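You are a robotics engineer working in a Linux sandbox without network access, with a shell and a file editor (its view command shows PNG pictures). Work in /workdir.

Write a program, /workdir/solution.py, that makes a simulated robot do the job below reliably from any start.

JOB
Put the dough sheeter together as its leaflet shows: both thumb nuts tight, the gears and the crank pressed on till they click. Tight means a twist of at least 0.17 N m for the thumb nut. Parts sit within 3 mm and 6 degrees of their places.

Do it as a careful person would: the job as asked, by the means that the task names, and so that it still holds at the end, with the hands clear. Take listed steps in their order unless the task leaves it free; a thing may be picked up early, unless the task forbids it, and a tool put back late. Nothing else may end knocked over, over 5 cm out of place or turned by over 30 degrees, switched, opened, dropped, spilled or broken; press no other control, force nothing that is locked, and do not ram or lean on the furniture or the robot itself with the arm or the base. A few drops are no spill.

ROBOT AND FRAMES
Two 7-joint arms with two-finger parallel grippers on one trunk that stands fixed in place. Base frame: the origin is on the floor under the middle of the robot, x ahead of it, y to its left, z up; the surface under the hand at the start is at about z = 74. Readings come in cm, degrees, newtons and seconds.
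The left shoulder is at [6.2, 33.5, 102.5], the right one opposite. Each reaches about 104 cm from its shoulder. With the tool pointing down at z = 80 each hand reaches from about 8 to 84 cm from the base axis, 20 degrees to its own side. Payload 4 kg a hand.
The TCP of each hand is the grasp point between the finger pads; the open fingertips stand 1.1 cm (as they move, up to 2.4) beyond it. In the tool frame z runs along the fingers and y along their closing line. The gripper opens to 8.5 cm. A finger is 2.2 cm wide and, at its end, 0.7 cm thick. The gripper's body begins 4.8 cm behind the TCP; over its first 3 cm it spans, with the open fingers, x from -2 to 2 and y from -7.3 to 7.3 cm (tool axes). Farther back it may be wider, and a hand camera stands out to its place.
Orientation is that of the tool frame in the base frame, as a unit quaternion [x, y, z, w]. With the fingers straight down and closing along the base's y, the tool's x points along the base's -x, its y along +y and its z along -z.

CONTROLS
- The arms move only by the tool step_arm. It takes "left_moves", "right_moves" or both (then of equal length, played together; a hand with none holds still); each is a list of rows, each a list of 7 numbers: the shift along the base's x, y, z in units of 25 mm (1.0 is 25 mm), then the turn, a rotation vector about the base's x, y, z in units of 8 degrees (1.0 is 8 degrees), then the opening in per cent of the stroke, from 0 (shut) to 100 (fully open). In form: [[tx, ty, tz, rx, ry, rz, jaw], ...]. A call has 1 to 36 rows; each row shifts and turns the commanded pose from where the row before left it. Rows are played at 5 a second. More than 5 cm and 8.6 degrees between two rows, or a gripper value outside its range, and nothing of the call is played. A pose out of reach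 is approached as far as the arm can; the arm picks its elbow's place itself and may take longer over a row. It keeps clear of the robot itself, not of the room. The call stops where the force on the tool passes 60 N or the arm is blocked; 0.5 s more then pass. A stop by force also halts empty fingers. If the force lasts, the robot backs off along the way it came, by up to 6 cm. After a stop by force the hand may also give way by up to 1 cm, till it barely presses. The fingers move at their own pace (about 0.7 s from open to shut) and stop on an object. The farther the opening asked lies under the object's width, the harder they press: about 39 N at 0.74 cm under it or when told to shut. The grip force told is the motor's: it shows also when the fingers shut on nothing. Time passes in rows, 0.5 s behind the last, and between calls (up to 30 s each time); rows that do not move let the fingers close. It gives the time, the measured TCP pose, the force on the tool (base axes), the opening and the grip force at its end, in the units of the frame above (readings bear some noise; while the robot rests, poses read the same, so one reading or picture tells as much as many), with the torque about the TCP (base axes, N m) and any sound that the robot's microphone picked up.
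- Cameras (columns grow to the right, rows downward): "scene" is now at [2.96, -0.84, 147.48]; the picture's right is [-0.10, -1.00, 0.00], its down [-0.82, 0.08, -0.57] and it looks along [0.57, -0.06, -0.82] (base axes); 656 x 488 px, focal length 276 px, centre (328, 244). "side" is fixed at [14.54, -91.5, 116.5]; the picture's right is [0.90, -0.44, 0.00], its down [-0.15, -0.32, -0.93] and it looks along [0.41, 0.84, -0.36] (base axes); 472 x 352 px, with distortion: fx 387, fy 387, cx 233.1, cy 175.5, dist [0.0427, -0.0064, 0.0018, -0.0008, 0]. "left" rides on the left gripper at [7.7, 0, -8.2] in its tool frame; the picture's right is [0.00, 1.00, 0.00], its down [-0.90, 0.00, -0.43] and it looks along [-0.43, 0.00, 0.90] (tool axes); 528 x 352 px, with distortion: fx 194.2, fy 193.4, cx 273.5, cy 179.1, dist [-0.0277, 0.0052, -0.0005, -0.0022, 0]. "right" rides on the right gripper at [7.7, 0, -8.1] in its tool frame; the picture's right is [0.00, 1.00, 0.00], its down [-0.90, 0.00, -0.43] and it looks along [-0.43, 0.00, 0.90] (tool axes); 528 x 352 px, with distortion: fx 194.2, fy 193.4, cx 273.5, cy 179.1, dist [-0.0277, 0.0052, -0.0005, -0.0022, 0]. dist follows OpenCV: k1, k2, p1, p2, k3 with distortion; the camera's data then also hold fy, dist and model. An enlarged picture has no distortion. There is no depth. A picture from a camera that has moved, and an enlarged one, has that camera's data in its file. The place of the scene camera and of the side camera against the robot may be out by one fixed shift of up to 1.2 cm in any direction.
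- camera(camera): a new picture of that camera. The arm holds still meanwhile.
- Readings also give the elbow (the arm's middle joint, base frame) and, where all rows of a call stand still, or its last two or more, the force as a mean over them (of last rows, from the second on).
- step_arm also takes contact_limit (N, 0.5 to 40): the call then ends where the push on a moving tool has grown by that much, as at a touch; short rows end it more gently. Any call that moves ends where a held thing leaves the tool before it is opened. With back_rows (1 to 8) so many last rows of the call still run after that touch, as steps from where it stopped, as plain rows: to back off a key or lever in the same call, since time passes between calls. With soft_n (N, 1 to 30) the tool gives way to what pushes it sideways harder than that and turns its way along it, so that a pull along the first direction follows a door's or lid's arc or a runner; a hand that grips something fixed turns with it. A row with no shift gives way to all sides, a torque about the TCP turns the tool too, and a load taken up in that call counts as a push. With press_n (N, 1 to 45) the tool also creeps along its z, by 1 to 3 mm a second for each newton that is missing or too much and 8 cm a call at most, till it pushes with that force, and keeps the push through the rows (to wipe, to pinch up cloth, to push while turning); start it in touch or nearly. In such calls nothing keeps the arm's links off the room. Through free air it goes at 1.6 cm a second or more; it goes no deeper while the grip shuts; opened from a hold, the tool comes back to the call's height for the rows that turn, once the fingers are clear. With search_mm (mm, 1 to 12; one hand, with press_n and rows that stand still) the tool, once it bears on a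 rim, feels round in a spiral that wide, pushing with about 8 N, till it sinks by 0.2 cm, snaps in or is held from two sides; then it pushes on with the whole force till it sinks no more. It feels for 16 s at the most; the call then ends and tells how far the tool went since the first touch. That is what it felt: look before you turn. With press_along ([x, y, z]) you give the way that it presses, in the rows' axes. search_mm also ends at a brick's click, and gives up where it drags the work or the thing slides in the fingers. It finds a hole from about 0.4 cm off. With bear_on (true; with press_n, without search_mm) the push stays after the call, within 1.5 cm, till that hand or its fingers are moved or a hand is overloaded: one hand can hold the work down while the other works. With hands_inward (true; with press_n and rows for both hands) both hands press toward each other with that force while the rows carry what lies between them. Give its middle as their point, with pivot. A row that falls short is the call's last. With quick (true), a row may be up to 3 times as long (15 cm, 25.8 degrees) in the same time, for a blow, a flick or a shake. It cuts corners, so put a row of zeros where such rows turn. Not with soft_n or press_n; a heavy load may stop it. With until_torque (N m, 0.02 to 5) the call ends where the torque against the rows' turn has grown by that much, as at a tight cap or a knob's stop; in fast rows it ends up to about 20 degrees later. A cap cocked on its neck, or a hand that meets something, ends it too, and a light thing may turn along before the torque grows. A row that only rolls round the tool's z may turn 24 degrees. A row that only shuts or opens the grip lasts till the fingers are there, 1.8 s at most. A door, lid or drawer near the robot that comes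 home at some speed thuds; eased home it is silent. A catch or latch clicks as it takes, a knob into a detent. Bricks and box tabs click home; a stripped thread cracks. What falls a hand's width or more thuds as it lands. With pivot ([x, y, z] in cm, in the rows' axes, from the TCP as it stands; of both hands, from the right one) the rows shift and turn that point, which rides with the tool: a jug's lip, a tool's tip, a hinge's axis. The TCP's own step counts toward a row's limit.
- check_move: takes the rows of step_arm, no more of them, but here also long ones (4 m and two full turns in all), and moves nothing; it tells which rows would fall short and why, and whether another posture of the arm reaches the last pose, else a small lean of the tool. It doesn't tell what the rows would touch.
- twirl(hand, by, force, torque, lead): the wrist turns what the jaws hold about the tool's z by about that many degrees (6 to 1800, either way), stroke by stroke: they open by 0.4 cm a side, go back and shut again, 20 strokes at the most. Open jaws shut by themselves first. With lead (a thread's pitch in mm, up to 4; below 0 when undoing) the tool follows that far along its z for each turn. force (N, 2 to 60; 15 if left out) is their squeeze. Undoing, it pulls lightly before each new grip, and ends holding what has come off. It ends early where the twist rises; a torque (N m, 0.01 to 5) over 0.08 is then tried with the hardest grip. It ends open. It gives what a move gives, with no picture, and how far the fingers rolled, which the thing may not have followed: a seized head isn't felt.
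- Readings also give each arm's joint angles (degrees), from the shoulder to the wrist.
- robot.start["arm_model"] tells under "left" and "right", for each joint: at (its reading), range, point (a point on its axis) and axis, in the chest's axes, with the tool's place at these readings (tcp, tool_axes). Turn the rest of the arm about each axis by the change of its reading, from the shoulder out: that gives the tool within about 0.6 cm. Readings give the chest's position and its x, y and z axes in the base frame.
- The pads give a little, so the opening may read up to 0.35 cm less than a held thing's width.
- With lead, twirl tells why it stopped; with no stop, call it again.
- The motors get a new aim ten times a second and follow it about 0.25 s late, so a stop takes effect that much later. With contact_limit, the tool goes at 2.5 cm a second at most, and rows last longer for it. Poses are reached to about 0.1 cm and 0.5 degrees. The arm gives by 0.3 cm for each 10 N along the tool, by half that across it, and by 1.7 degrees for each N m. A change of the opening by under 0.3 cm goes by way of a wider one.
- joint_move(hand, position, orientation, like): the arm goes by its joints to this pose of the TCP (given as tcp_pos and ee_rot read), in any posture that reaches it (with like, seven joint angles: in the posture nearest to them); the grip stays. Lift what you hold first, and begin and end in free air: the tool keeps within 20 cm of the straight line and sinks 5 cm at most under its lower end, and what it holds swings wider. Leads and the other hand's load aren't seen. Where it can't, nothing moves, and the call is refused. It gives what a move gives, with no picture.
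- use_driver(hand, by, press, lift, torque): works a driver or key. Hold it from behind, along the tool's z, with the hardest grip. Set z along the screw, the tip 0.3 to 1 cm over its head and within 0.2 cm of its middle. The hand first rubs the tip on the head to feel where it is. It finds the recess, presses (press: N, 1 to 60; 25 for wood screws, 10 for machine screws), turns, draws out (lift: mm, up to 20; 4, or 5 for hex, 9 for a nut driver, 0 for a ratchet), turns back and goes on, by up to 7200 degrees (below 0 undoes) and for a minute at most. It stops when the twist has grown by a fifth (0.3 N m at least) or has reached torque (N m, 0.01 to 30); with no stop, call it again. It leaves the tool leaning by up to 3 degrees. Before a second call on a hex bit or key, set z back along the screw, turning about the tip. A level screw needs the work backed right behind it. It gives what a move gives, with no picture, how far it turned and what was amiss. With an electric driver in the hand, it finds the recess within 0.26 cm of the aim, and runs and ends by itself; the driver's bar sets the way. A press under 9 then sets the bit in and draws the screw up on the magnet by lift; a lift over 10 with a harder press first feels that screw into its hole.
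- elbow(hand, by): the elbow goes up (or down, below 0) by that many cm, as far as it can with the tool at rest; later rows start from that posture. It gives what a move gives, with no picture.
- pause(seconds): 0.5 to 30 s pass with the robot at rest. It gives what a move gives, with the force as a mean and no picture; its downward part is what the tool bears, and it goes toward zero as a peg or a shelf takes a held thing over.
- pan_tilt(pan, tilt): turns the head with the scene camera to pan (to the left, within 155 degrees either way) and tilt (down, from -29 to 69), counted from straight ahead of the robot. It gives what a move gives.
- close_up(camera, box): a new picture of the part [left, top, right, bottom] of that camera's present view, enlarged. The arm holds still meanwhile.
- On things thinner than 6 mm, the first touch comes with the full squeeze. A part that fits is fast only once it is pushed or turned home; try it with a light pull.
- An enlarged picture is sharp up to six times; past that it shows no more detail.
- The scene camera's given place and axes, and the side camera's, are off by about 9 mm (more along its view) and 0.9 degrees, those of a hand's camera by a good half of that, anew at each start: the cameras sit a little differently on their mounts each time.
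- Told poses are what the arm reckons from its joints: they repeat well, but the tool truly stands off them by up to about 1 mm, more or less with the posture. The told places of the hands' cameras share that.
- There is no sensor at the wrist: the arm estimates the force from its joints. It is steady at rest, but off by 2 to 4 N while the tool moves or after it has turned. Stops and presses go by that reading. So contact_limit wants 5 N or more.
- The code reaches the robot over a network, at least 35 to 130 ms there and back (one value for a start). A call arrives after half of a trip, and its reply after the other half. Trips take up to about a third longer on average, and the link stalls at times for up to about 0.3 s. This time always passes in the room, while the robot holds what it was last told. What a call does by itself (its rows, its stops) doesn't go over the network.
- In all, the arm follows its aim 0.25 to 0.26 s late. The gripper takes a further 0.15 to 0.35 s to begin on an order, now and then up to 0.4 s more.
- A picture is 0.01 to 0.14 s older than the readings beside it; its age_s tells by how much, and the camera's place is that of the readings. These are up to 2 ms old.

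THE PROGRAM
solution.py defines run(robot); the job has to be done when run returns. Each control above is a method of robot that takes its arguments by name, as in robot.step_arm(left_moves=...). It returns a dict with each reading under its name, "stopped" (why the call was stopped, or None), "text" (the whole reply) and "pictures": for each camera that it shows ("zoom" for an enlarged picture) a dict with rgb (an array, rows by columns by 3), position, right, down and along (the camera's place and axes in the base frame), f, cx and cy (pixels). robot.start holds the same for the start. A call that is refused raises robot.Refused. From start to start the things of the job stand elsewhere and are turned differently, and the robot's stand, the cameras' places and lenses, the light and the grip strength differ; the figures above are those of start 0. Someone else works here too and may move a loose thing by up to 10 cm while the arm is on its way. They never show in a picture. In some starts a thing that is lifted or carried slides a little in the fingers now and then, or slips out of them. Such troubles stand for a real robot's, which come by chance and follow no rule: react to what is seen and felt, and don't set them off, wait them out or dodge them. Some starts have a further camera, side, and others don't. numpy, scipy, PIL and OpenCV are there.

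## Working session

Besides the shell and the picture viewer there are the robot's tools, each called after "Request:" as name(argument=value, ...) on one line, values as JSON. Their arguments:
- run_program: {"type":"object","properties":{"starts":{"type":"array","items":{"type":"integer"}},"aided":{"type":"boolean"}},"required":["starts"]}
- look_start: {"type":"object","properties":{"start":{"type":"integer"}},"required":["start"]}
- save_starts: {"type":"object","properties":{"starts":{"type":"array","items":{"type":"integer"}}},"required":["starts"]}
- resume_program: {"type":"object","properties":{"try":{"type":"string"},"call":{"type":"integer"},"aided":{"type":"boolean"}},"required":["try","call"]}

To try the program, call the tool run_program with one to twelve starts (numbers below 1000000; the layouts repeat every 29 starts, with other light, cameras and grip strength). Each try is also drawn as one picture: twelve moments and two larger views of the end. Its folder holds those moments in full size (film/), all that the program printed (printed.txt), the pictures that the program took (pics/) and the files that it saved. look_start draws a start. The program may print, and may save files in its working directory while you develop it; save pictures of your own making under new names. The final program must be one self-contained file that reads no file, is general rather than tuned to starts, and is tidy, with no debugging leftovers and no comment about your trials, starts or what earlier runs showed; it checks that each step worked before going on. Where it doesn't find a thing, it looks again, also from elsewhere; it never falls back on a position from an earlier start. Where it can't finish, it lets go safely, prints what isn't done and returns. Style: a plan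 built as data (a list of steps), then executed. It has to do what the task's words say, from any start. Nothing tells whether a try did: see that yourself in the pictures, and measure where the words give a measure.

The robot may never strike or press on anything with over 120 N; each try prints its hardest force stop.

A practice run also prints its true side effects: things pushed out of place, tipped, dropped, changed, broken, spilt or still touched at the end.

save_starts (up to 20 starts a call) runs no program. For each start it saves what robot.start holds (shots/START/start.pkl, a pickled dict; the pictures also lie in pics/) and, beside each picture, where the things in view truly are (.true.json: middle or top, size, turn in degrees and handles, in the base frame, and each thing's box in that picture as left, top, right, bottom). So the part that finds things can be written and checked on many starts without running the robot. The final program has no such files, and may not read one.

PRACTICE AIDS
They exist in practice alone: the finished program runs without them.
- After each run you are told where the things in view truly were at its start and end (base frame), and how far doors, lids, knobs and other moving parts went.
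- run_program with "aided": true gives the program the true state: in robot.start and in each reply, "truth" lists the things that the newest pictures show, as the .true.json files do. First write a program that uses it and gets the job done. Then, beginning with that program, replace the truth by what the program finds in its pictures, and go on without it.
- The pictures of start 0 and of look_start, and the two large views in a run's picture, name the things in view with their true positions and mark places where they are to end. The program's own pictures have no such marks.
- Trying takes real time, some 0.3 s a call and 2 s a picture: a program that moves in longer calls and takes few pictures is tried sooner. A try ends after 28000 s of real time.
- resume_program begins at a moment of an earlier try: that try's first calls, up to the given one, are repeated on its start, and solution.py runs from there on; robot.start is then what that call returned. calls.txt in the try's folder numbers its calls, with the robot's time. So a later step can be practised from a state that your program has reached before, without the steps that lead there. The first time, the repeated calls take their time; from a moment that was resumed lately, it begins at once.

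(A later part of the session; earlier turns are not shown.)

```bash
cd /workdir && wc -l src/*.py && cat src/00_head.py src/10_geom.py src/20_parts.py
```

```text
    18 src/00_head.py
   206 src/10_geom.py
   223 src/20_parts.py
   189 src/30_fit.py
   249 src/40_find.py
    85 src/50_arm.py
   264 src/60_route.py
   233 src/65_robot.py
   244 src/70_bench.py
   639 src/75_fitter.py
    55 src/80_plan.py
  2405 total
"""Put the dough sheeter together as its leaflet shows.

Lengths are in cm, angles in degrees; a pose is a 4 x 4 matrix. Every part is
described by a few convex solids. The same solids serve to find the part in a
picture (its edges are fitted to the picture's) and to keep the hands clear.
The job itself is the list PLAN near the end of the file.
"""
import contextlib
import functools
import itertools
import math
from dataclasses import dataclass, field, replace

import cv2
import numpy as np
from scipy.spatial import ConvexHull, KDTree
from scipy.spatial.transform import Rotation


# ---------------------------------------------------------------------------
# Poses and solids
# ---------------------------------------------------------------------------

X, Y, Z = np.eye(3)


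def unit(v):
    v = np.asarray(v, float)
    return v / np.maximum(np.linalg.norm(v, axis=-1, keepdims=True), 1e-12)


def pose(place=(0, 0, 0), axes=np.eye(3)):
    matrix = np.eye(4)
    matrix[:3, :3], matrix[:3, 3] = axes, place
    return matrix


def shift(x=0.0, y=0.0, z=0.0):
    return pose((x, y, z))


def turn(vector):
    """The pose that turns by a rotation vector."""
    return pose(axes=cv2.Rodrigues(np.radians(np.asarray(vector, float)))[0])


def turn_about(point, vector):
    return pose(point) @ turn(vector) @ pose(-np.asarray(point))


def turn_of(matrix):
    return np.degrees(Rotation.from_matrix(matrix[:3, :3]).as_rotvec())


def inverse(matrix):
    back = matrix[:3, :3].T
    return pose(-back @ matrix[:3, 3], back)


def apply(matrix, points):
    return np.asarray(points) @ matrix[:3, :3].T + matrix[:3, 3]


def nudge(six):
    """The pose of a shift (first three) and a rotation vector (last three)."""
    return pose(six[:3]) @ turn(six[3:])


def difference(a, b):
    """Shift and turn that lead from pose a to pose b, in the axes of a."""
    step = inverse(a) @ b
    return np.r_[step[:3, 3], turn_of(step)]


def distance(a, b):
    """How far apart two poses are, and by what angle."""
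    six = difference(a, b)
    return np.linalg.norm(six[:3]), np.linalg.norm(six[3:])


def heading(vector):
    return np.degrees(np.arctan2(vector[1], vector[0]))


def span(extent):
    return (-extent, extent) if np.isscalar(extent) else extent


def grid(xs, ys, zs):
    return np.array(list(itertools.product(xs, ys, zs)), float)


def box(x, y, z):
    """Corners of a box; each extent is (low, high) or a half width."""
    return grid(span(x), span(y), span(z))


def rounded(x, y, z, radius):
    """A box with rounded edges."""
    corners = box(x, y, z)
    outward = np.sign(corners - corners.mean(0)) * radius
    return np.vstack([corners + outward * (unit(way) - 1) for way in box(*[(0, 1)] * 3)[1:]])


def prism(axis, extent, outline):
    """A convex outline drawn out along an axis (0, 1 or 2)."""
    outline = np.array(outline, float)
    return np.vstack([np.insert(outline, axis, end, axis=1) for end in span(extent)])


def lathe(axis, centre, profile, sides=24):
    """A turned solid; the profile lists (place along the axis, radius)."""
    angles = np.arange(sides) * 2 * np.pi / sides
    circle = np.c_[np.cos(angles), np.sin(angles)]
    return np.vstack([np.insert(circle * r + centre, axis, at, axis=1) for at, r in profile])


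def rim(axis, centre, at, radius, way=1):
    """The mouth of a round hole, and the way it opens."""
    return lathe(axis, centre, [(at, radius)], 16), np.eye(3)[axis] * way


def mirrored(axis, solids):
    flip = np.where(np.arange(3) == axis, -1, 1)
    return list(solids) + [solid * flip for solid in solids]


def both_sides(outline):
    return list(outline) + [(-u, v) for u, v in outline]


class Shape:
    """Convex solids with points sampled along their edges.

    rims are the mouths of holes, as (ring of points, the way the hole opens).
    bulk are solids that hide and block, but whose edges are not looked for.
    contrast is below one where the edges show faintly, as on polished steel.
    """

    def __init__(self, solids, rims=(), bulk=(), spacing=0.25, contrast=1.0):
        self.solids, self.contrast = list(solids) + list(bulk), contrast
        self.vertices = np.vstack(self.solids)
        hulls = [ConvexHull(solid) for solid in self.solids]
        self.planes = [np.unique(hull.equations.round(5), axis=0) for hull in hulls]
        self.low = np.array([solid.min(0) for solid in self.solids])
        self.high = np.array([solid.max(0) for solid in self.solids])
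        self.corners = box(*zip(self.low.min(0), self.high.max(0)))
        self.middle = self.corners.mean(0)
        self.radius = np.linalg.norm(self.corners[0] - self.middle)
        edges = [edge for hull in hulls[:len(solids)] for edge in self.hull_edges(hull)]
        for ring, normal in rims:
            edges += [(a, b, normal, normal, True) for a, b in zip(ring, np.roll(ring, 1, 0))]
        rows = []
        for a, b, one, other, sharp in edges:
            count = max(1, round(np.linalg.norm(b - a) / spacing))
            piece = (b - a) / count
            rows += [np.r_[a + (k + 0.5) * piece, piece, one, other, sharp] for k in range(count)]
        rows = np.array(rows).reshape(-1, 13)
        rows = rows[self.shows(rows[:, :3], unit(rows[:, 3:6]), rows[:, 6:9], rows[:, 12] > 0)]
        self.points, self.pieces = rows[:, :3], rows[:, 3:6]
        self.feelers = np.vstack([self.vertices, self.points[np.unique(
            np.floor(self.points / 0.45), axis=0, return_index=True)[1]]])
        self.faces, self.sharp = (rows[:, 6:9], rows[:, 9:12]), rows[:, 12] > 0

    @staticmethod
    def hull_edges(hull):
        for face, neighbours in enumerate(hull.neighbors):
            for corner, other in enumerate(neighbours):
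                normals = hull.equations[[face, other], :3]
                bend = normals[0] @ normals[1]
                if face < other and bend < 0.9999:
                    a, b = hull.points[np.delete(hull.simplices[face], corner)]
                    yield a, b, normals[0], normals[1], bend < 0.6

    def shows(self, points, along, normal, sharp):
        """Tell real edges from those buried in a neighbouring solid or flush with it."""
        angles = np.radians(np.arange(7.5, 360, 15))
        across = np.cross(along, normal)
        around = np.array([points + 0.02 * (np.cos(a) * normal + np.sin(a) * across)
                           for a in angles])
        filled = (self.clearance(around.reshape(-1, 3), 0.1) < 0).reshape(len(angles), -1).sum(0)
        touched = sum((points @ p[:, :3].T + p[:, 3]).max(1) < 0.01 for p in self.planes)
        return (touched < 2) | ((filled < 22) & (abs(filled - 12) > 2) & sharp)

    def clearance(self, points, cap):
        """How far each point is outside (below zero: inside), up to cap."""
        def within(places, low, high):
            return np.flatnonzero(((places > low[:, None] - cap) & (places < high[:, None] + cap)).all(0))

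        gaps, points = np.full(len(points), float(cap)), np.ascontiguousarray(points.T)
        near = within(points, self.corners[0], self.corners[-1])
        if len(near):
            points = points.take(near, 1)
            around = ((self.low - cap < points.max(1)) & (self.high + cap > points.min(1))).all(1)
            for k in np.flatnonzero(around):
                close, planes = within(points, self.low[k], self.high[k]), self.planes[k]
                outside = (planes[:, :3] @ points.take(close, 1) + planes[:, 3:]).max(0)
                gaps[near[close]] = np.minimum(gaps[near[close]], outside)
        return gaps

    def hides(self, eye, points, margin):
        """Which points are hidden from the eye by the solids, grown by margin."""
        hidden = np.zeros(len(points), bool)
        rays = points - eye
        lengths = np.linalg.norm(rays, axis=1)
        centres = (self.low + self.high) / 2 - eye
        radii = np.linalg.norm(self.high - self.low, axis=1) / 2 + 2 * abs(margin)
        ahead = (rays / lengths[:, None]) @ centres.T
        near = ((centres ** 2).sum(1) - ahead ** 2 < radii ** 2) & (ahead - radii < lengths[:, None])
        for k in np.flatnonzero(near.any(0)):
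            which, planes = np.flatnonzero(near[:, k] & ~hidden), self.planes[k]
            rate = planes[:, :3] @ rays[which].T + 1e-12
            crossing = -(planes[:, :3] @ eye + planes[:, 3] - margin)[:, None] / rate
            enters = np.where(rate < 0, crossing, 0).max(0, initial=0)
            leaves = np.where(rate > 0, crossing, 1).min(0, initial=1)
            hidden[which] = enters < leaves
        return hidden

    def edges_seen(self, eye):
        """Indices of the edge points that show from the eye."""
        one, other = (((eye - self.points) * normal).sum(1) > 0 for normal in self.faces)
        which = np.flatnonzero((one != other) | (one & self.sharp))
        return which[~self.hides(eye, self.points[which], -0.015)]



# ---------------------------------------------------------------------------
# The things on the table
# ---------------------------------------------------------------------------
# A part's axes are those of the frame once it is fitted: x along the rollers
# toward the gears, z up.

TABLE = 74.0


@dataclass
class Grip:
    """Where the pads may take a part: about a point, closing along an axis."""
    point: tuple
    axis: np.ndarray
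    width: float
    depths: tuple           # how far the fingertips may go past the point, best first
    cost: float = 0.0


@dataclass(eq=False)
class Kind:
    name: str
    shape: Shape
    colour: str = None
    painted: int = None     # so many of the first solids have that colour (None: all)
    count: int = 1
    ups: tuple = (Z,)       # which of its directions may point up when it lies still
    wobble: float = 1.0     # by what angle it may be tipped from that
    symmetries: tuple = (np.eye(4),)
    grips: tuple = ()
    racked: float = 0.0     # how high its rack holds it
    phases: tuple = (np.eye(4),)    # turns that change its look, but not how it lies
    swing: float = 360      # within what angle it may be turned on the table
    tip: Shape = None       # what tells its one end from the other
    slant: float = 0.0      # how far a camera has to look along its x to see that
    plain: float = 0.33     # how well it fits a close view at the least


@dataclass(eq=False)
class Thing:
    kind: Kind
    pose: np.ndarray
    seat: np.ndarray = None     # its pose in the frame, once it is fitted
    way: np.ndarray = None      # the way to draw it out, if it sticks short of its seat
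    studied: bool = False       # it has just been seen from close by

    @property
    def middle(self):
        return apply(self.pose, self.kind.shape.middle)

    @property
    def loose(self):
        """Whether it is a part that still has to be fitted."""
        return bool(self.kind.grips) and self.seat is None


def about(axis, count):
    return [turn(axis * 360 * k / count) for k in range(count)]


def spare_grips(axis, width, *points):
    """Grips for a part that has fallen where the usual ones are of no use."""
    return [Grip(point, axis, width, (0.55,), 6) for point in points]


def frame_shape():
    def cheek(outline):
        return prism(0, (9.2, 10.4), outline)

    def flank(z):
        return np.interp(z, (1.45, 14.6), (6.1, 4.0)), z

    prong = [cheek([(0.45, 6.5), flank(6.5), flank(6.8), (0.75, 6.8)]),
             cheek([(0.75, 6.8), flank(6.8), flank(8.2), (0.92, 8.2), (0.75, 7.8)]),
             cheek([(1.25, 8.2), flank(8.2), flank(14.6), (1.425, 14.6), (1.25, 14.2)]),
             box((4.72, 9.2), (3.32, 4.89), (7.86, 8.58)),
             box((4.72, 6.48), (4.89, 8.78), (7.86, 8.58))]
    end = mirrored(1, prong) + [cheek(both_sides([flank(1.45), flank(6.5)])),
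                                box((8.2, 8.38), 1.3, (1.45, 2.2))]
    base = [rounded((-11.2, 13.6), 6.2, (0, 1.45), 0.25), box((10.6, 13.39), 3.26, (1.45, 4.0)),
            box((10.6, 10.75), 3.09, (4.0, 4.92)), box((13.21, 13.39), 3.09, (4.0, 4.92)),
            *mirrored(1, [box(8.38, (1.3, 1.46), (1.45, 2.2)),
                          box((10.6, 13.39), (3.09, 3.26), (4.0, 4.92))])]
    pins = [lathe(2, (9.8, -2.7), [(14.6, 0.39), (15.48, 0.39), (15.72, 0.25)], 16),
            lathe(2, (9.8, 2.7), [(14.6, 0.39), (17.9, 0.39)], 16),
            *mirrored(1, [lathe(2, (5.6, 6), [(8.58, 0.293), (9.4, 0.293), (9.62, 0.15)], 16)])]
    return Shape(mirrored(0, end) + base + mirrored(0, pins), spacing=0.4)


def roller_kind(name, colour, seat, collar=(), stub=(), contrast=1.0):
    body = [lathe(0, (0, 0), [(-8.7, 1.9), (-8.6, 2), (8.6, 2), (8.7, 1.9)]),
            lathe(0, (0, 0), [(-10.8, 0.6), (-10.7, 0.7), (11.1, 0.7)], 16), *collar]
    tip = [lathe(0, (0, 0), [(11.1, seat), (12.33, seat), (12.43, seat - 0.1)], 16), *stub]
    return Kind(name, Shape(body + tip, contrast=contrast), colour, 1, symmetries=about(X, 36), racked=0.5,
                tip=Shape(tip, bulk=body),
                grips=[Grip((x, 0, 0), Y, 4.0, (1.4, 0.9), abs(x)) for x in (0.2, 2, -2)])


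def gear_kind(name, colour, bore):
    """The face whose bore is chamfered goes onto the shaft first."""
    tooth = prism(0, 0.6, both_sides([(0.2, 1.98), (0.105, 2.22)]))
    solids = [lathe(0, (0, 0), [(-0.6, 2), (0.6, 2)], 40)] + [apply(way, tooth) for way in about(X, 20)]
    rims = [rim(0, (0, 0), 0.6, bore), rim(0, (0, 0), -0.6, bore + 0.15, -1)]
    return Kind(name, Shape(solids, rims), colour, ups=(Z, X, -X), symmetries=about(X, 20), racked=0.3,
                phases=about(X, 80)[:4], tip=Shape([], rims, solids), slant=0.3,
                grips=[Grip((x, 0, 0), Y, 4.44, (0.8, 0.5), cost)
                       for x, cost in ((0.45, 0), (0.7, 1), (0, 0.3), (-0.45, 0.3))]
                + spare_grips(X, 1.2, (0, 0, 1.4)))


FRAME = Kind("frame", frame_shape(), "cream", 32)
SCRAPER = Kind(
    "scraper",
    Shape([prism(0, 8, both_sides([(1.1, 0), (1.1, 0.82), (0.38, 1.12)])),
           prism(0, 8, both_sides([(0.38, 1.12), (0.38, 2.95), (0.08, 3.6)]))], contrast=0.85),
    "green", ups=(Z, (0, 0.947, -0.32)), symmetries=about(Z, 2),
    grips=[Grip((x, 0, 2.2), Y, 0.76, (0.75, 0.35), x / 3) for x in (0, 2, 4)]
    + [Grip((x, 0.85, 0.53), Z, 1.1, (0.33,), 4) for x in (4.5, -4.5)])
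STEEL_ROLLER = roller_kind("steel roller", None, 0.6, [lathe(0, (0, 0), [(-9.13, 0.94), (9.13, 0.94)], 16)],
                           [lathe(0, (0, 0), [(12.43, 0.4), (14.8, 0.4), (14.9, 0.3)], 16)], contrast=0.75)
BLUE_ROLLER = roller_kind("blue roller", "blue", 0.5)
BLOCK = Kind(
    "bearing block",
    Shape([prism(0, 1, both_sides([(1.02, 0), (1.2, 0.35), (1.2, 2.56)]))] + mirrored(1, [
        prism(0, 1, [(0.45, 2.56), (1.2, 2.56), (1.2, 2.87), (0.74, 2.87)]),
        prism(0, 1, [(0.74, 2.87), (1.2, 2.87), (1.2, 3.67), (0.92, 3.67), (0.74, 3.33)]),
        *mirrored(0, [prism(1, (1, 1.6), [(0.82, 0), (1, 0), (1, 3.67), (0.645, 3.67), (0.645, 0.35)])])])),
    "yellow", count=2, ups=(Z, X, Y, -Z), symmetries=about(Z, 2),
    grips=[Grip((0, 0, 2.2), X, 2.0, (0.8, 0.4)), Grip((0, 0, 1.8), Y, 3.2, (0.8, 0.4, 0), 2)]
    + spare_grips(X, 2.0, (0, 1, 0.6), (0, 1, 3.1)) + spare_grips(Y, 3.2, (0.5, 0, 0.6), (0.5, 0, 3.1))
    + spare_grips(Z, 3.67, (0, 0, 1.835), (0.4, 0.9, 1.835), (-0.4, 0.9, 1.835)))
SHELF = Kind(
    "feed shelf",
    Shape([box(7.955, 3.47, (0, 0.257))]
          + mirrored(0, [prism(0, (7.955, 8.18), both_sides([(3.47, 0), (3.47, 1.23), (2.73, 2)]))]),
          [rim(2, (x, 0), z, 0.39, way) for x in (5.6, -5.6) for z, way in ((0.257, 1), (0, -1))]),
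    count=2, ups=(Z, -Z), symmetries=about(Z, 2),
    grips=[Grip((8.07, y, 1.2), X, 0.23, (0.7, 0.35, 0), abs(y)) for y in (0, 0.6, -0.6, 1.2, -1.2)]
    + [Grip((x, 0, 0.13), Y, 6.94, (1,), 5 + x) for x in (1, 6)] + spare_grips(Z, 0.26, (0, 2.7, 0.13)))
CAP = Kind(
    "bearing cap",
    Shape([box(1, 3.6, (2.36, 3)), box(0.57, 1.16, (0, 2.36)), box(0.97, 0.95, (3, 4.38))],
          [rim(2, (0, y), z, 0.46, way) for y in (2.7, -2.7) for z, way in ((3, 1), (2.36, -1))]),
    "red", count=2, ups=(Z, (0, 0.695, 0.719), X, -Z, (0, 0.48, -0.88)), symmetries=about(Z, 2), racked=0.6,
    grips=[Grip((0, 0, 3.2), X, 2.0, (0.75, 0.35)), Grip((0, 0, 2.68), Y, 7.2, (0.6, 0.1, -0.2), 2),
           Grip((0, 0, 3.95), Y, 1.9, (0.7, 0), 3)]
    + spare_grips(X, 2.0, (0, 2.8, 2.68)) + spare_grips(Z, 0.64, (0, 2.8, 2.68))
    + spare_grips(X, 1.14, (0, 0, 0.7)) + spare_grips(Y, 2.32, (0, 0, 0.7)))
TIE_BAR = Kind(
    "tie bar",
    Shape([rounded(4.5, 0.88, (0.3, 2.25), 0.42), box(10.87, 0.98, (0, 0.78))],
          [rim(2, (x, 0), z, 0.46, way) for x in (9.8, -9.8) for z, way in ((0.78, 1), (0, -1))]),
    "black", 1, ups=(Z, Y, -Z), symmetries=about(Z, 2),
    grips=[Grip((x, 0, 1.4), Y, 1.76, (0.45, 0.15), x / 2) for x in (0, 2.5)]
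    + [Grip((-3.3, 0, 1.125), Z, 2.25, (0.6,), 4), Grip((-4, 0, 0.4), Y, 1.96, (0.7,), 4)]
    + spare_grips(Z, 0.78, (-6.5, 0, 0.39)) + spare_grips(Y, 1.96, (-7, 0, 0.75)))
NUT = Kind(
    "thumb nut",
    Shape([lathe(2, (0, 0), [(0.51, 1.1), (0.61, 1.2), (1.82, 1.2), (1.92, 1.1)]),
           lathe(2, (0, 0), [(0, 0.77), (0.51, 0.77)], 16)],
          [rim(2, (0, 0), 1.92, 0.43), rim(2, (0, 0), 0, 0.43, -1)]),
    "black", 1, count=2, ups=(Z, X, -Z), symmetries=about(Z, 24), plain=0.45,
    grips=[Grip((0, 0, 1.3), Y, 2.4, (0.4,)), Grip((0, 0, 0.85), Y, 2.4, (0.1,), 3)]
    + spare_grips(Z, 1.92, (0, 0, 0.96)))
BRASS_GEAR = gear_kind("brass gear", "yellow", 0.63)
BLACK_GEAR = gear_kind("black gear", "black", 0.53)
GUARD = Kind(
    "gear guard",
    Shape([box((0.69, 0.94), 2.88, (3.9, 10.1)), box(0.94, 2.88, (10.1, 10.34)),
           rounded(0.49, 1.5, (10.11, 12.39), 0.28),
           *mirrored(1, [box((-0.94, 0.69), (2.63, 2.88), (0, 10.1)),
                         box((0.69, 0.94), (0.56, 2.88), (0, 3.9))])]),
    "red", ups=(Z, X, -X, Y),
    grips=[Grip((0.4, 0, 11.4), Y, 3.0, (0.8, 0.4)), Grip((0, 0, 11.4), X, 0.98, (0.8, 0.4), 0.5),
           Grip((0, 0, 8.5), Y, 5.76, (0.6, 0, -0.3), 2),
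           *[Grip((-0.2, y, z), Y, 0.25, (0.6, 0.2), 4) for y in (2.755, -2.755) for z in (4, 7)]])
CRANK = Kind(
    "crank",
    Shape([lathe(0, (5, 0), [(2.13, 0.58), (2.65, 1), (5.38, 1), (5.65, 0.89), (5.76, 0.62)]),
           lathe(0, (0, 0), [(0, 1), (1.67, 1)]),
           prism(0, (1.67, 2.13), [(y, side * z) for side in (1, -1) for y, z in
                                   ((-0.57, 0.76), (-0.17, 0.92), (4.85, 0.92), (5.77, 0.5))])],
          [rim(0, (0, 0), 0, 0.6, -1)]),
    "black", 1, ups=(Z, -Z),
    grips=[Grip((4.1, 5, 0), Y, 2.0, (0.65, 0.3)), Grip((1.9, 2.5, 0), X, 0.46, (0.7, 0.4, 0), 3)]
    + spare_grips(Y, 2.0, (0.8, 0, 0)) + spare_grips(X, 2.13, (1.065, 0, 0)))

LEAFLET = Kind(
    "leaflet",
    Shape([apply(shift(z=0.53) @ turn(30 * Y), box((0, 0.2), 21, (0, 30)))],
          bulk=[box((0.5, 16), 21, (0, 0.5))], spacing=0.6), "cream", swing=90)
BOX_LID = Kind("box lid", Shape([box(8.6, 9.9, (0, 4.8))], bulk=[box(0.5, 4.2, (4.8, 8.2))], spacing=0.5),
               "teal", symmetries=about(Z, 2))
DIVIDERS = Kind(
    "divider rack",
    Shape([box((x - 0.2, x + 0.2), y, (0.5, 3)) for x, y in ((-4.5, 9.2), (-1.5, 9.2), (1.5, 7.5), (4.5, 7.5))],
          bulk=[box(6.3, 6.5, (0, 1.5))], spacing=0.5), "yellow")
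ROLLER_RACK = Kind(
    "roller rack",
    Shape([box(5.5, 0.78, (0, 0.5))] + mirrored(0, [
        prism(0, (5.5, 7), both_sides([(3.4, 0), (1.75, 1.4)])),
        *mirrored(1, [prism(0, (5.5, 7), [(3.6, 0), (6.2, 0), (6.2, 1.4), (5.25, 1.4)])])])),
    "yellow", symmetries=about(Z, 2))
CAP_RACK = Kind("cap rack", Shape([box(1.5, 4.26, (0, 0.6))] + mirrored(0, [box((1.5, 3.26), 4.26, (0, 2.94))])),
                "yellow", symmetries=about(Z, 2))
GEAR_RACK = Kind(
    "gear rack",
    Shape([box(3.8, (-8.1, 6.93), (0, 0.34)),
           *[box(2, (y - 0.2, y + 0.2), (0.34, 1.5)) for y in (-0.85, 0.85, 3.95, 5.65)],
           *[box(3.2, (y, y + 0.17), (0.34, 1.2)) for y in (-6.6, -4.37)],
           *mirrored(0, [box((3.03, 3.2), (-6.43, -4.37), (0.34, 1.2))])]), "yellow")

# Where one thing lies from another while the parts are in their racks.
IN_GEAR_RACK = [shift(0.1, y, 2.52) @ turn(-90 * Z) for y in (0, 4.8)]
HOMES = {(BLACK_GEAR, GEAR_RACK): IN_GEAR_RACK, (BRASS_GEAR, GEAR_RACK): IN_GEAR_RACK,
         (STEEL_ROLLER, BLUE_ROLLER): [shift(y=y) @ way for y in (7, -7) for way in about(Z, 2)],
         (ROLLER_RACK, BLUE_ROLLER): [shift(0, y, -2.5) for y in (3.5, -3.5)]}

# In the order in which they are looked for: what is found explains its part of the picture.
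KINDS = [LEAFLET, BOX_LID, BLUE_ROLLER, STEEL_ROLLER, GUARD, DIVIDERS, GEAR_RACK, CAP_RACK,
         ROLLER_RACK, SCRAPER, SHELF, TIE_BAR, CAP, CRANK, BLACK_GEAR, BRASS_GEAR, BLOCK, NUT]
```

```bash
cd /workdir && cat src/70_bench.py
```

```text
# ---------------------------------------------------------------------------
# Keeping track of the things
# ---------------------------------------------------------------------------

TABLE_LOW, TABLE_HIGH = np.array([18, -66]), np.array([88, 66])
BACK_ROW = np.array([20, 0])        # the leaflet may stand so much farther off
LEDGES = (1.45, 4.8, 8.84)         # heights of the frame's base, the box lid and the feed shelves
FLAT, TILTED = (1, 1, 0.06, 0.4, 0.4, 8), (1, 1, 0.8, 12, 12, 10)
STANDING = (0.6, 0.6, 0.06, 0.15, 0.15, 3)


def on_table(where):
    return shift(*where[:2, 3], TABLE) @ turn(heading(where[:, 0]) * Z)


def best_fit(views, shape, guesses, screens, unlikeliness=lambda where: 0):
    """Fit each guess of (pivot, pose, spread about the pivot, handicap); gives the best one's share and pose."""
    fits = []
    for pivot, where, spread, handicap in guesses:
        belief = Belief(pivot, spread)
        slips = [Belief(np.eye(4), (0.03, 0.03, 0.03, 0, 0, 0) if len(views) > 1 else (0,) * 6) for _ in views]
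        sightings = [Sighting(view, shape, [slip, belief, Belief(inverse(pivot) @ where)], screens)
                     for view, slip in zip(views, slips)]
        share = fit(sightings, [belief, *slips], [reach for reach in (0.6, 0.25, 0.12) if reach <= 2.5 * spread[0]])
        length, where = sum(s.lengths.sum() for s in sightings), belief.pose @ inverse(pivot) @ where
        evidence = (share - 0.2) * length - 0.25 * sum(s.unexplained() for s in sightings)
        fits.append((length, evidence, handicap + unlikeliness(where), share, where))
    usual = 1 + np.median([entry[0] for entry in fits])
    return max(fits, key=lambda entry: entry[1] / usual - entry[2])[3:]


def lying(kind, where, eye):
    """Guesses for a thing seen about so from the eye: flat on what may bear it, or else tipped."""
    middle, (flat, usual) = apply(where, kind.shape.middle), flattened(kind, where)
    height, handicap = lowest(kind.shape, flat) - TABLE, 0 if usual else 0.03
    yield pose(middle), where, TILTED, handicap + 0.05
    for level in {kind.racked * usual, 0, *LEDGES}:
        if abs(height - level) < 1.2 and distance(flat, where)[1] < 25:
            move = pose((eye - middle) / (eye - middle)[2] * (level - height))
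            yield from ((move @ pose(middle), move @ flat @ phase, FLAT, handicap) for phase in kind.phases)


class Bench:
    """What is known of the things on the table."""

    def __init__(self):
        self.things, self.frame = [], Thing(FRAME, None, np.eye(4))
        self.missed = []        # things as they were last seen, before they went missing
        self.ground = []        # places where something has been seen to lie on the table
        self.lane = []          # poses through which the frame is about to be pushed

    @property
    def machine(self):
        return [thing for thing in self.things if thing.seat is not None]

    @property
    def aloft(self):
        """A place in free air over the middle of the table."""
        return np.array([np.mean(self.ground, 0)[0] - 4, 0, CLEAR_HEIGHT + 8])

    def others(self, *left_out):
        return [thing for thing in self.things if thing not in left_out]

    def screens(self, *left_out):
        return [(thing.kind.shape, thing.pose, 0.03) for thing in self.others(*left_out)]

    def loose(self, kind):
        return [thing for thing in self.things if thing.kind is kind and thing.loose]

    def forget(self, thing):
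        self.things.remove(thing)
        self.missed.append(thing)

    def lacks(self, kind):
        return kind.count - sum(thing.kind is kind for thing in self.things)

    def outward(self, point):
        """A short step from a point over the frame toward the nearer of its long sides."""
        return 2 * np.sign(apply(inverse(self.frame.pose), point)[1]) * self.frame.pose[:3, 1]

    def levels(self, low, high):
        """The heights at which a part may have come to lie in a region."""
        points = np.vstack([apply(thing.pose, thing.kind.shape.feelers) for thing in self.things])
        top = points[((points[:, :2] > low) & (points[:, :2] < high)).all(1), 2].max(initial=0) - TABLE
        return [level for level in sorted((0, 0.6, 3, 13, *LEDGES)) if level <= max(top + 0.5, 3)]

    def place_frame(self, where):
        if self.frame not in self.things:
            self.things.append(self.frame)
        for thing in self.machine:
            thing.pose = where @ thing.seat

    def find_frame(self, search, low, high):
        """Search for the frame with all that is on it; tells whether it was found."""
        solids = [apply(thing.seat, solid) for thing in self.machine[1:] for solid in thing.kind.shape.solids]
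        kind = replace(FRAME, shape=Shape(FRAME.shape.solids + solids, spacing=0.4)) if solids else FRAME
        found = search.find(kind, [], low, high)
        if self.frame.pose is not None:
            places = [pose(offset) @ on_table(self.frame.pose) for offset in grid((-1.5, 0, 1.5), (-1.5, 0, 1.5), [0])]
            found += [search.judge(kind, where, search.masks[None].astype(np.float32), []) for where in places]
        merit, where = max(found, key=lambda entry: entry[0], default=(0, None))
        if merit > LEAST_MERIT:
            self.place_frame(where)
        return merit > LEAST_MERIT

    def doubt(self, thing):
        """It counts against a place that things of this kind have more than once gone missing there."""
        near = [other.kind is thing.kind and np.linalg.norm(other.middle - thing.middle) < 3 for other in self.missed]
        return 0.06 * max(sum(near) - 0.5, 0)

    def likeliest(self, search, kind, low, high, count):
        """Up to so many things of a kind that a view seems to show and that are not known yet."""
        levels = self.levels(low, high) if any(thing.kind is kind for thing in self.missed) else [0]
        found = [(merit, Thing(kind, where)) for merit, where in search.find(kind, self.things, low, high, count, levels)]
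        return [thing for merit, thing in best_first((merit - self.doubt(thing), thing) for merit, thing in found)
                if merit > 0.21]

    def add_found(self, search, kind, low, high):
        """Take note of the things of a kind that a first view of the table shows."""
        for merit, where in search.find(kind, self.things, low, high, kind.count):
            if merit > (0.28 if kind.grips else 0.21):
                self.things.append(Thing(kind, where))
            if merit > 0.45:
                self.ground.append(self.things[-1].middle[:2])

    def track_frame(self, view):
        """Fit the frame, with all that is on it, to a view; tells whether it is still about there."""
        belief = Belief(on_table(self.frame.pose), STANDING)
        share = fit([Sighting(view, thing.kind.shape, [belief, Belief(thing.seat)], self.screens(thing))
                     for thing in self.machine], [belief])
        if share > LEAST_MERIT:
            self.place_frame(belief.pose)
        return share > LEAST_MERIT

    def track_hold(self, view, hand):
        """Fit the held part to a view; it may have slid or turned between the pads."""
        tool, thing = view.carrier.pose, hand.held
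        guesses = [(tool, tool @ hand.hold, (0.2, 0.15, 0.08, 1, 3, 1), 0)]
        guesses += [(tool, tool @ shift(x, 0, z) @ turn(pitch * Y) @ hand.hold, (0.6, 0.15, 0.6, 3, 15, 3), 0.03)
                    for x, z, pitch in grid((-0.8, 0, 0.8), (-0.6, 0, 0.6), (-20, 0, 20))]
        share, thing.pose = best_fit([view], thing.kind.shape, guesses, self.screens(thing),
                                     lambda where: np.dot(distance(tool, where @ inverse(hand.hold)), (0.03, 0.003)))
        if share > LEAST_MERIT:
            hand.hold = inverse(tool) @ thing.pose
        thing.pose = tool @ hand.hold

    def fit_loose(self, views, thing, guesses):
        """Fit a loose thing, which has to rest on something; gives how well it fits."""
        def unlikeliness(where):
            return 0.12 * max(0.25, abs(footing(kind.shape, where, others)))

        kind, others = thing.kind, self.others(thing)
        share, where = best_fit(views, kind.shape, guesses, self.screens(thing), unlikeliness)
        share *= borne(Thing(kind, where), others)
        if share > LEAST_MERIT:
            thing.pose = where
        return share

    def settle(self, view, thing):
        """Fit a thing that has been studied to a last view before it is taken."""
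        return self.fit_loose([view], thing, [(pose(thing.middle), thing.pose, (1, 1, 0.06, 1, 1, 8), 0),
                                              (pose(thing.middle), thing.pose, TILTED, 0.1)])

    def track_neighbours(self, search, thing):
        view = search.view
        if view.contains(view.pixels(self.frame.middle)):
            self.track_frame(view)
        for other in self.others(thing, *self.machine):
            if view.contains(view.pixels(other.middle)) and other.kind is not LEAFLET:
                merit, where = search.judge(other.kind, other.pose, search.tint_map(other.kind, []),
                                            self.screens(other))
                other.pose = where if merit > LEAST_MERIT + 0.1 else other.pose

    def study(self, views, thing):
        """Find a loose thing anew in close views from different sides; gives how well it fits them."""
        kind, others, searches = thing.kind, self.others(thing), [Search(view) for view in views]
        self.track_neighbours(searches[0], thing)
        low, high, poses = thing.middle[:2] - 4.5, thing.middle[:2] + 4.5, [thing.pose]
        ways = [(kind, self.levels(low, high))]
        if any(other.kind is kind for other in self.missed):
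            ways.append((askew(kind), self.levels(low, high)[1::2]))
        for way, levels in ways:
            for search in searches:
                found = (where for _, where in search.candidates(way, others, low, high, 1, levels))
                poses += itertools.islice(distinct(kind, found), 4)
            guesses = [guess for where in distinct(kind, poses) for guess in lying(kind, where, views[0].pose[:3, 3])]
            self.fit_loose(views, thing, guesses)
            share = self.own_share(views, thing)
            if share > kind.plain + 0.12:
                break
        return share

    def own_share(self, views, thing):
        """How well a thing fits the worst of the views, with little credit for edges that its neighbours explain."""
        shares = []
        for view in views:
            own, *near = (Sighting(view, other.kind.shape, [Belief(other.pose)], self.screens(other))
                          for other in [thing, *self.others(thing)] if gap(thing.kind.shape, thing.pose, other, 3.0) < 3)
            own.search(0.12)
            for other in near:
                other.outline()
                own.strengths[KDTree(other.pixels).query(own.pixels)[0] < 0.2 * own.scale] *= 0.5
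            shown = len(own.points) / len(own.shape.edges_seen(inverse(own.to_camera())[:3, 3]))
            shares += [own.share() * min(1, shown + 0.4)] if shown > 0.2 else []
        return min(shares, default=0)

    def seat_miss(self, view, thing, seats, way):
        """Fit a part that has been let go; gives how far and by what angle it is off the nearest seat."""
        kind, frame = thing.kind, self.frame.pose
        guesses = [(frame @ seat, frame @ seat @ phase, (0.1, 0.1, 0.05, 1, 1, 1), 0)
                   for seat in seats for phase in kind.phases]
        guesses += [(where, where, (0.6, 0.6, 0.6, 10, 10, 10), 0.25)
                    for where in [thing.pose] + [pose(out * unit(way)) @ frame @ seats[0] for out in (0, 0.8, 1.6)]]
        share, where = best_fit([view], kind.shape, guesses, self.screens(thing))
        if share < 0.7 * LEAST_MERIT:
            return math.inf, math.inf
        thing.pose = where
        return min((distance(frame @ seat @ phase, where) for seat in seats for phase in kind.phases), key=sum)

    def free_spots(self, thing, up):
        """Poses in which a thing can be set down that way up, with room round it."""
        def cells(points):
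            return np.round(2 * (np.asarray(points)[..., :2] - TABLE_LOW)).astype(np.int32)

        free = np.full(cells(TABLE_HIGH)[::-1], 1, np.uint8)
        taken = [apply(other.pose, other.kind.shape.vertices) for other in self.others(thing)]
        for outline in taken + [apply(where, box((-12, 24), 10, 0)) for where in [self.frame.pose, *self.lane]]:
            cv2.fillConvexPoly(free, cv2.convexHull(cells(outline)), 0)
        room = cv2.distanceTransform(free, cv2.DIST_L2, 3) / 2
        known = cv2.rectangle(np.zeros_like(room), cv2.boundingRect(cells(self.ground)), 1.5, cv2.FILLED)
        room = np.minimum(room, cv2.fillConvexPoly(known, cv2.convexHull(cells(self.ground)), 6))
        places = grid(*[np.arange(a, b, 2) for a, b in zip(TABLE_LOW, TABLE_HIGH)], [TABLE])
        ways = [yaw @ resting(thing.kind, up) for yaw in yaws(thing.kind, up, 30)]
        rooms = np.array([sample(room, cells(places[:, None] + apply(way, thing.kind.shape.feelers[::4]))).min((1, 2))
                          for way in ways]).T
        merits = rooms.max(1) - np.linalg.norm((places - [45, 0, TABLE]) / [10, 20, 1], axis=1)
        spots = []
        for _ in range(8):
            k = np.where(rooms.max(1) > 1, merits, -np.inf).argmax()
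            spots += [pose(places[k]) @ way for way, space in zip(ways, rooms[k]) if space > 1]
            merits[np.linalg.norm(places - places[k], axis=1) < 9] = -np.inf
        return spots
```

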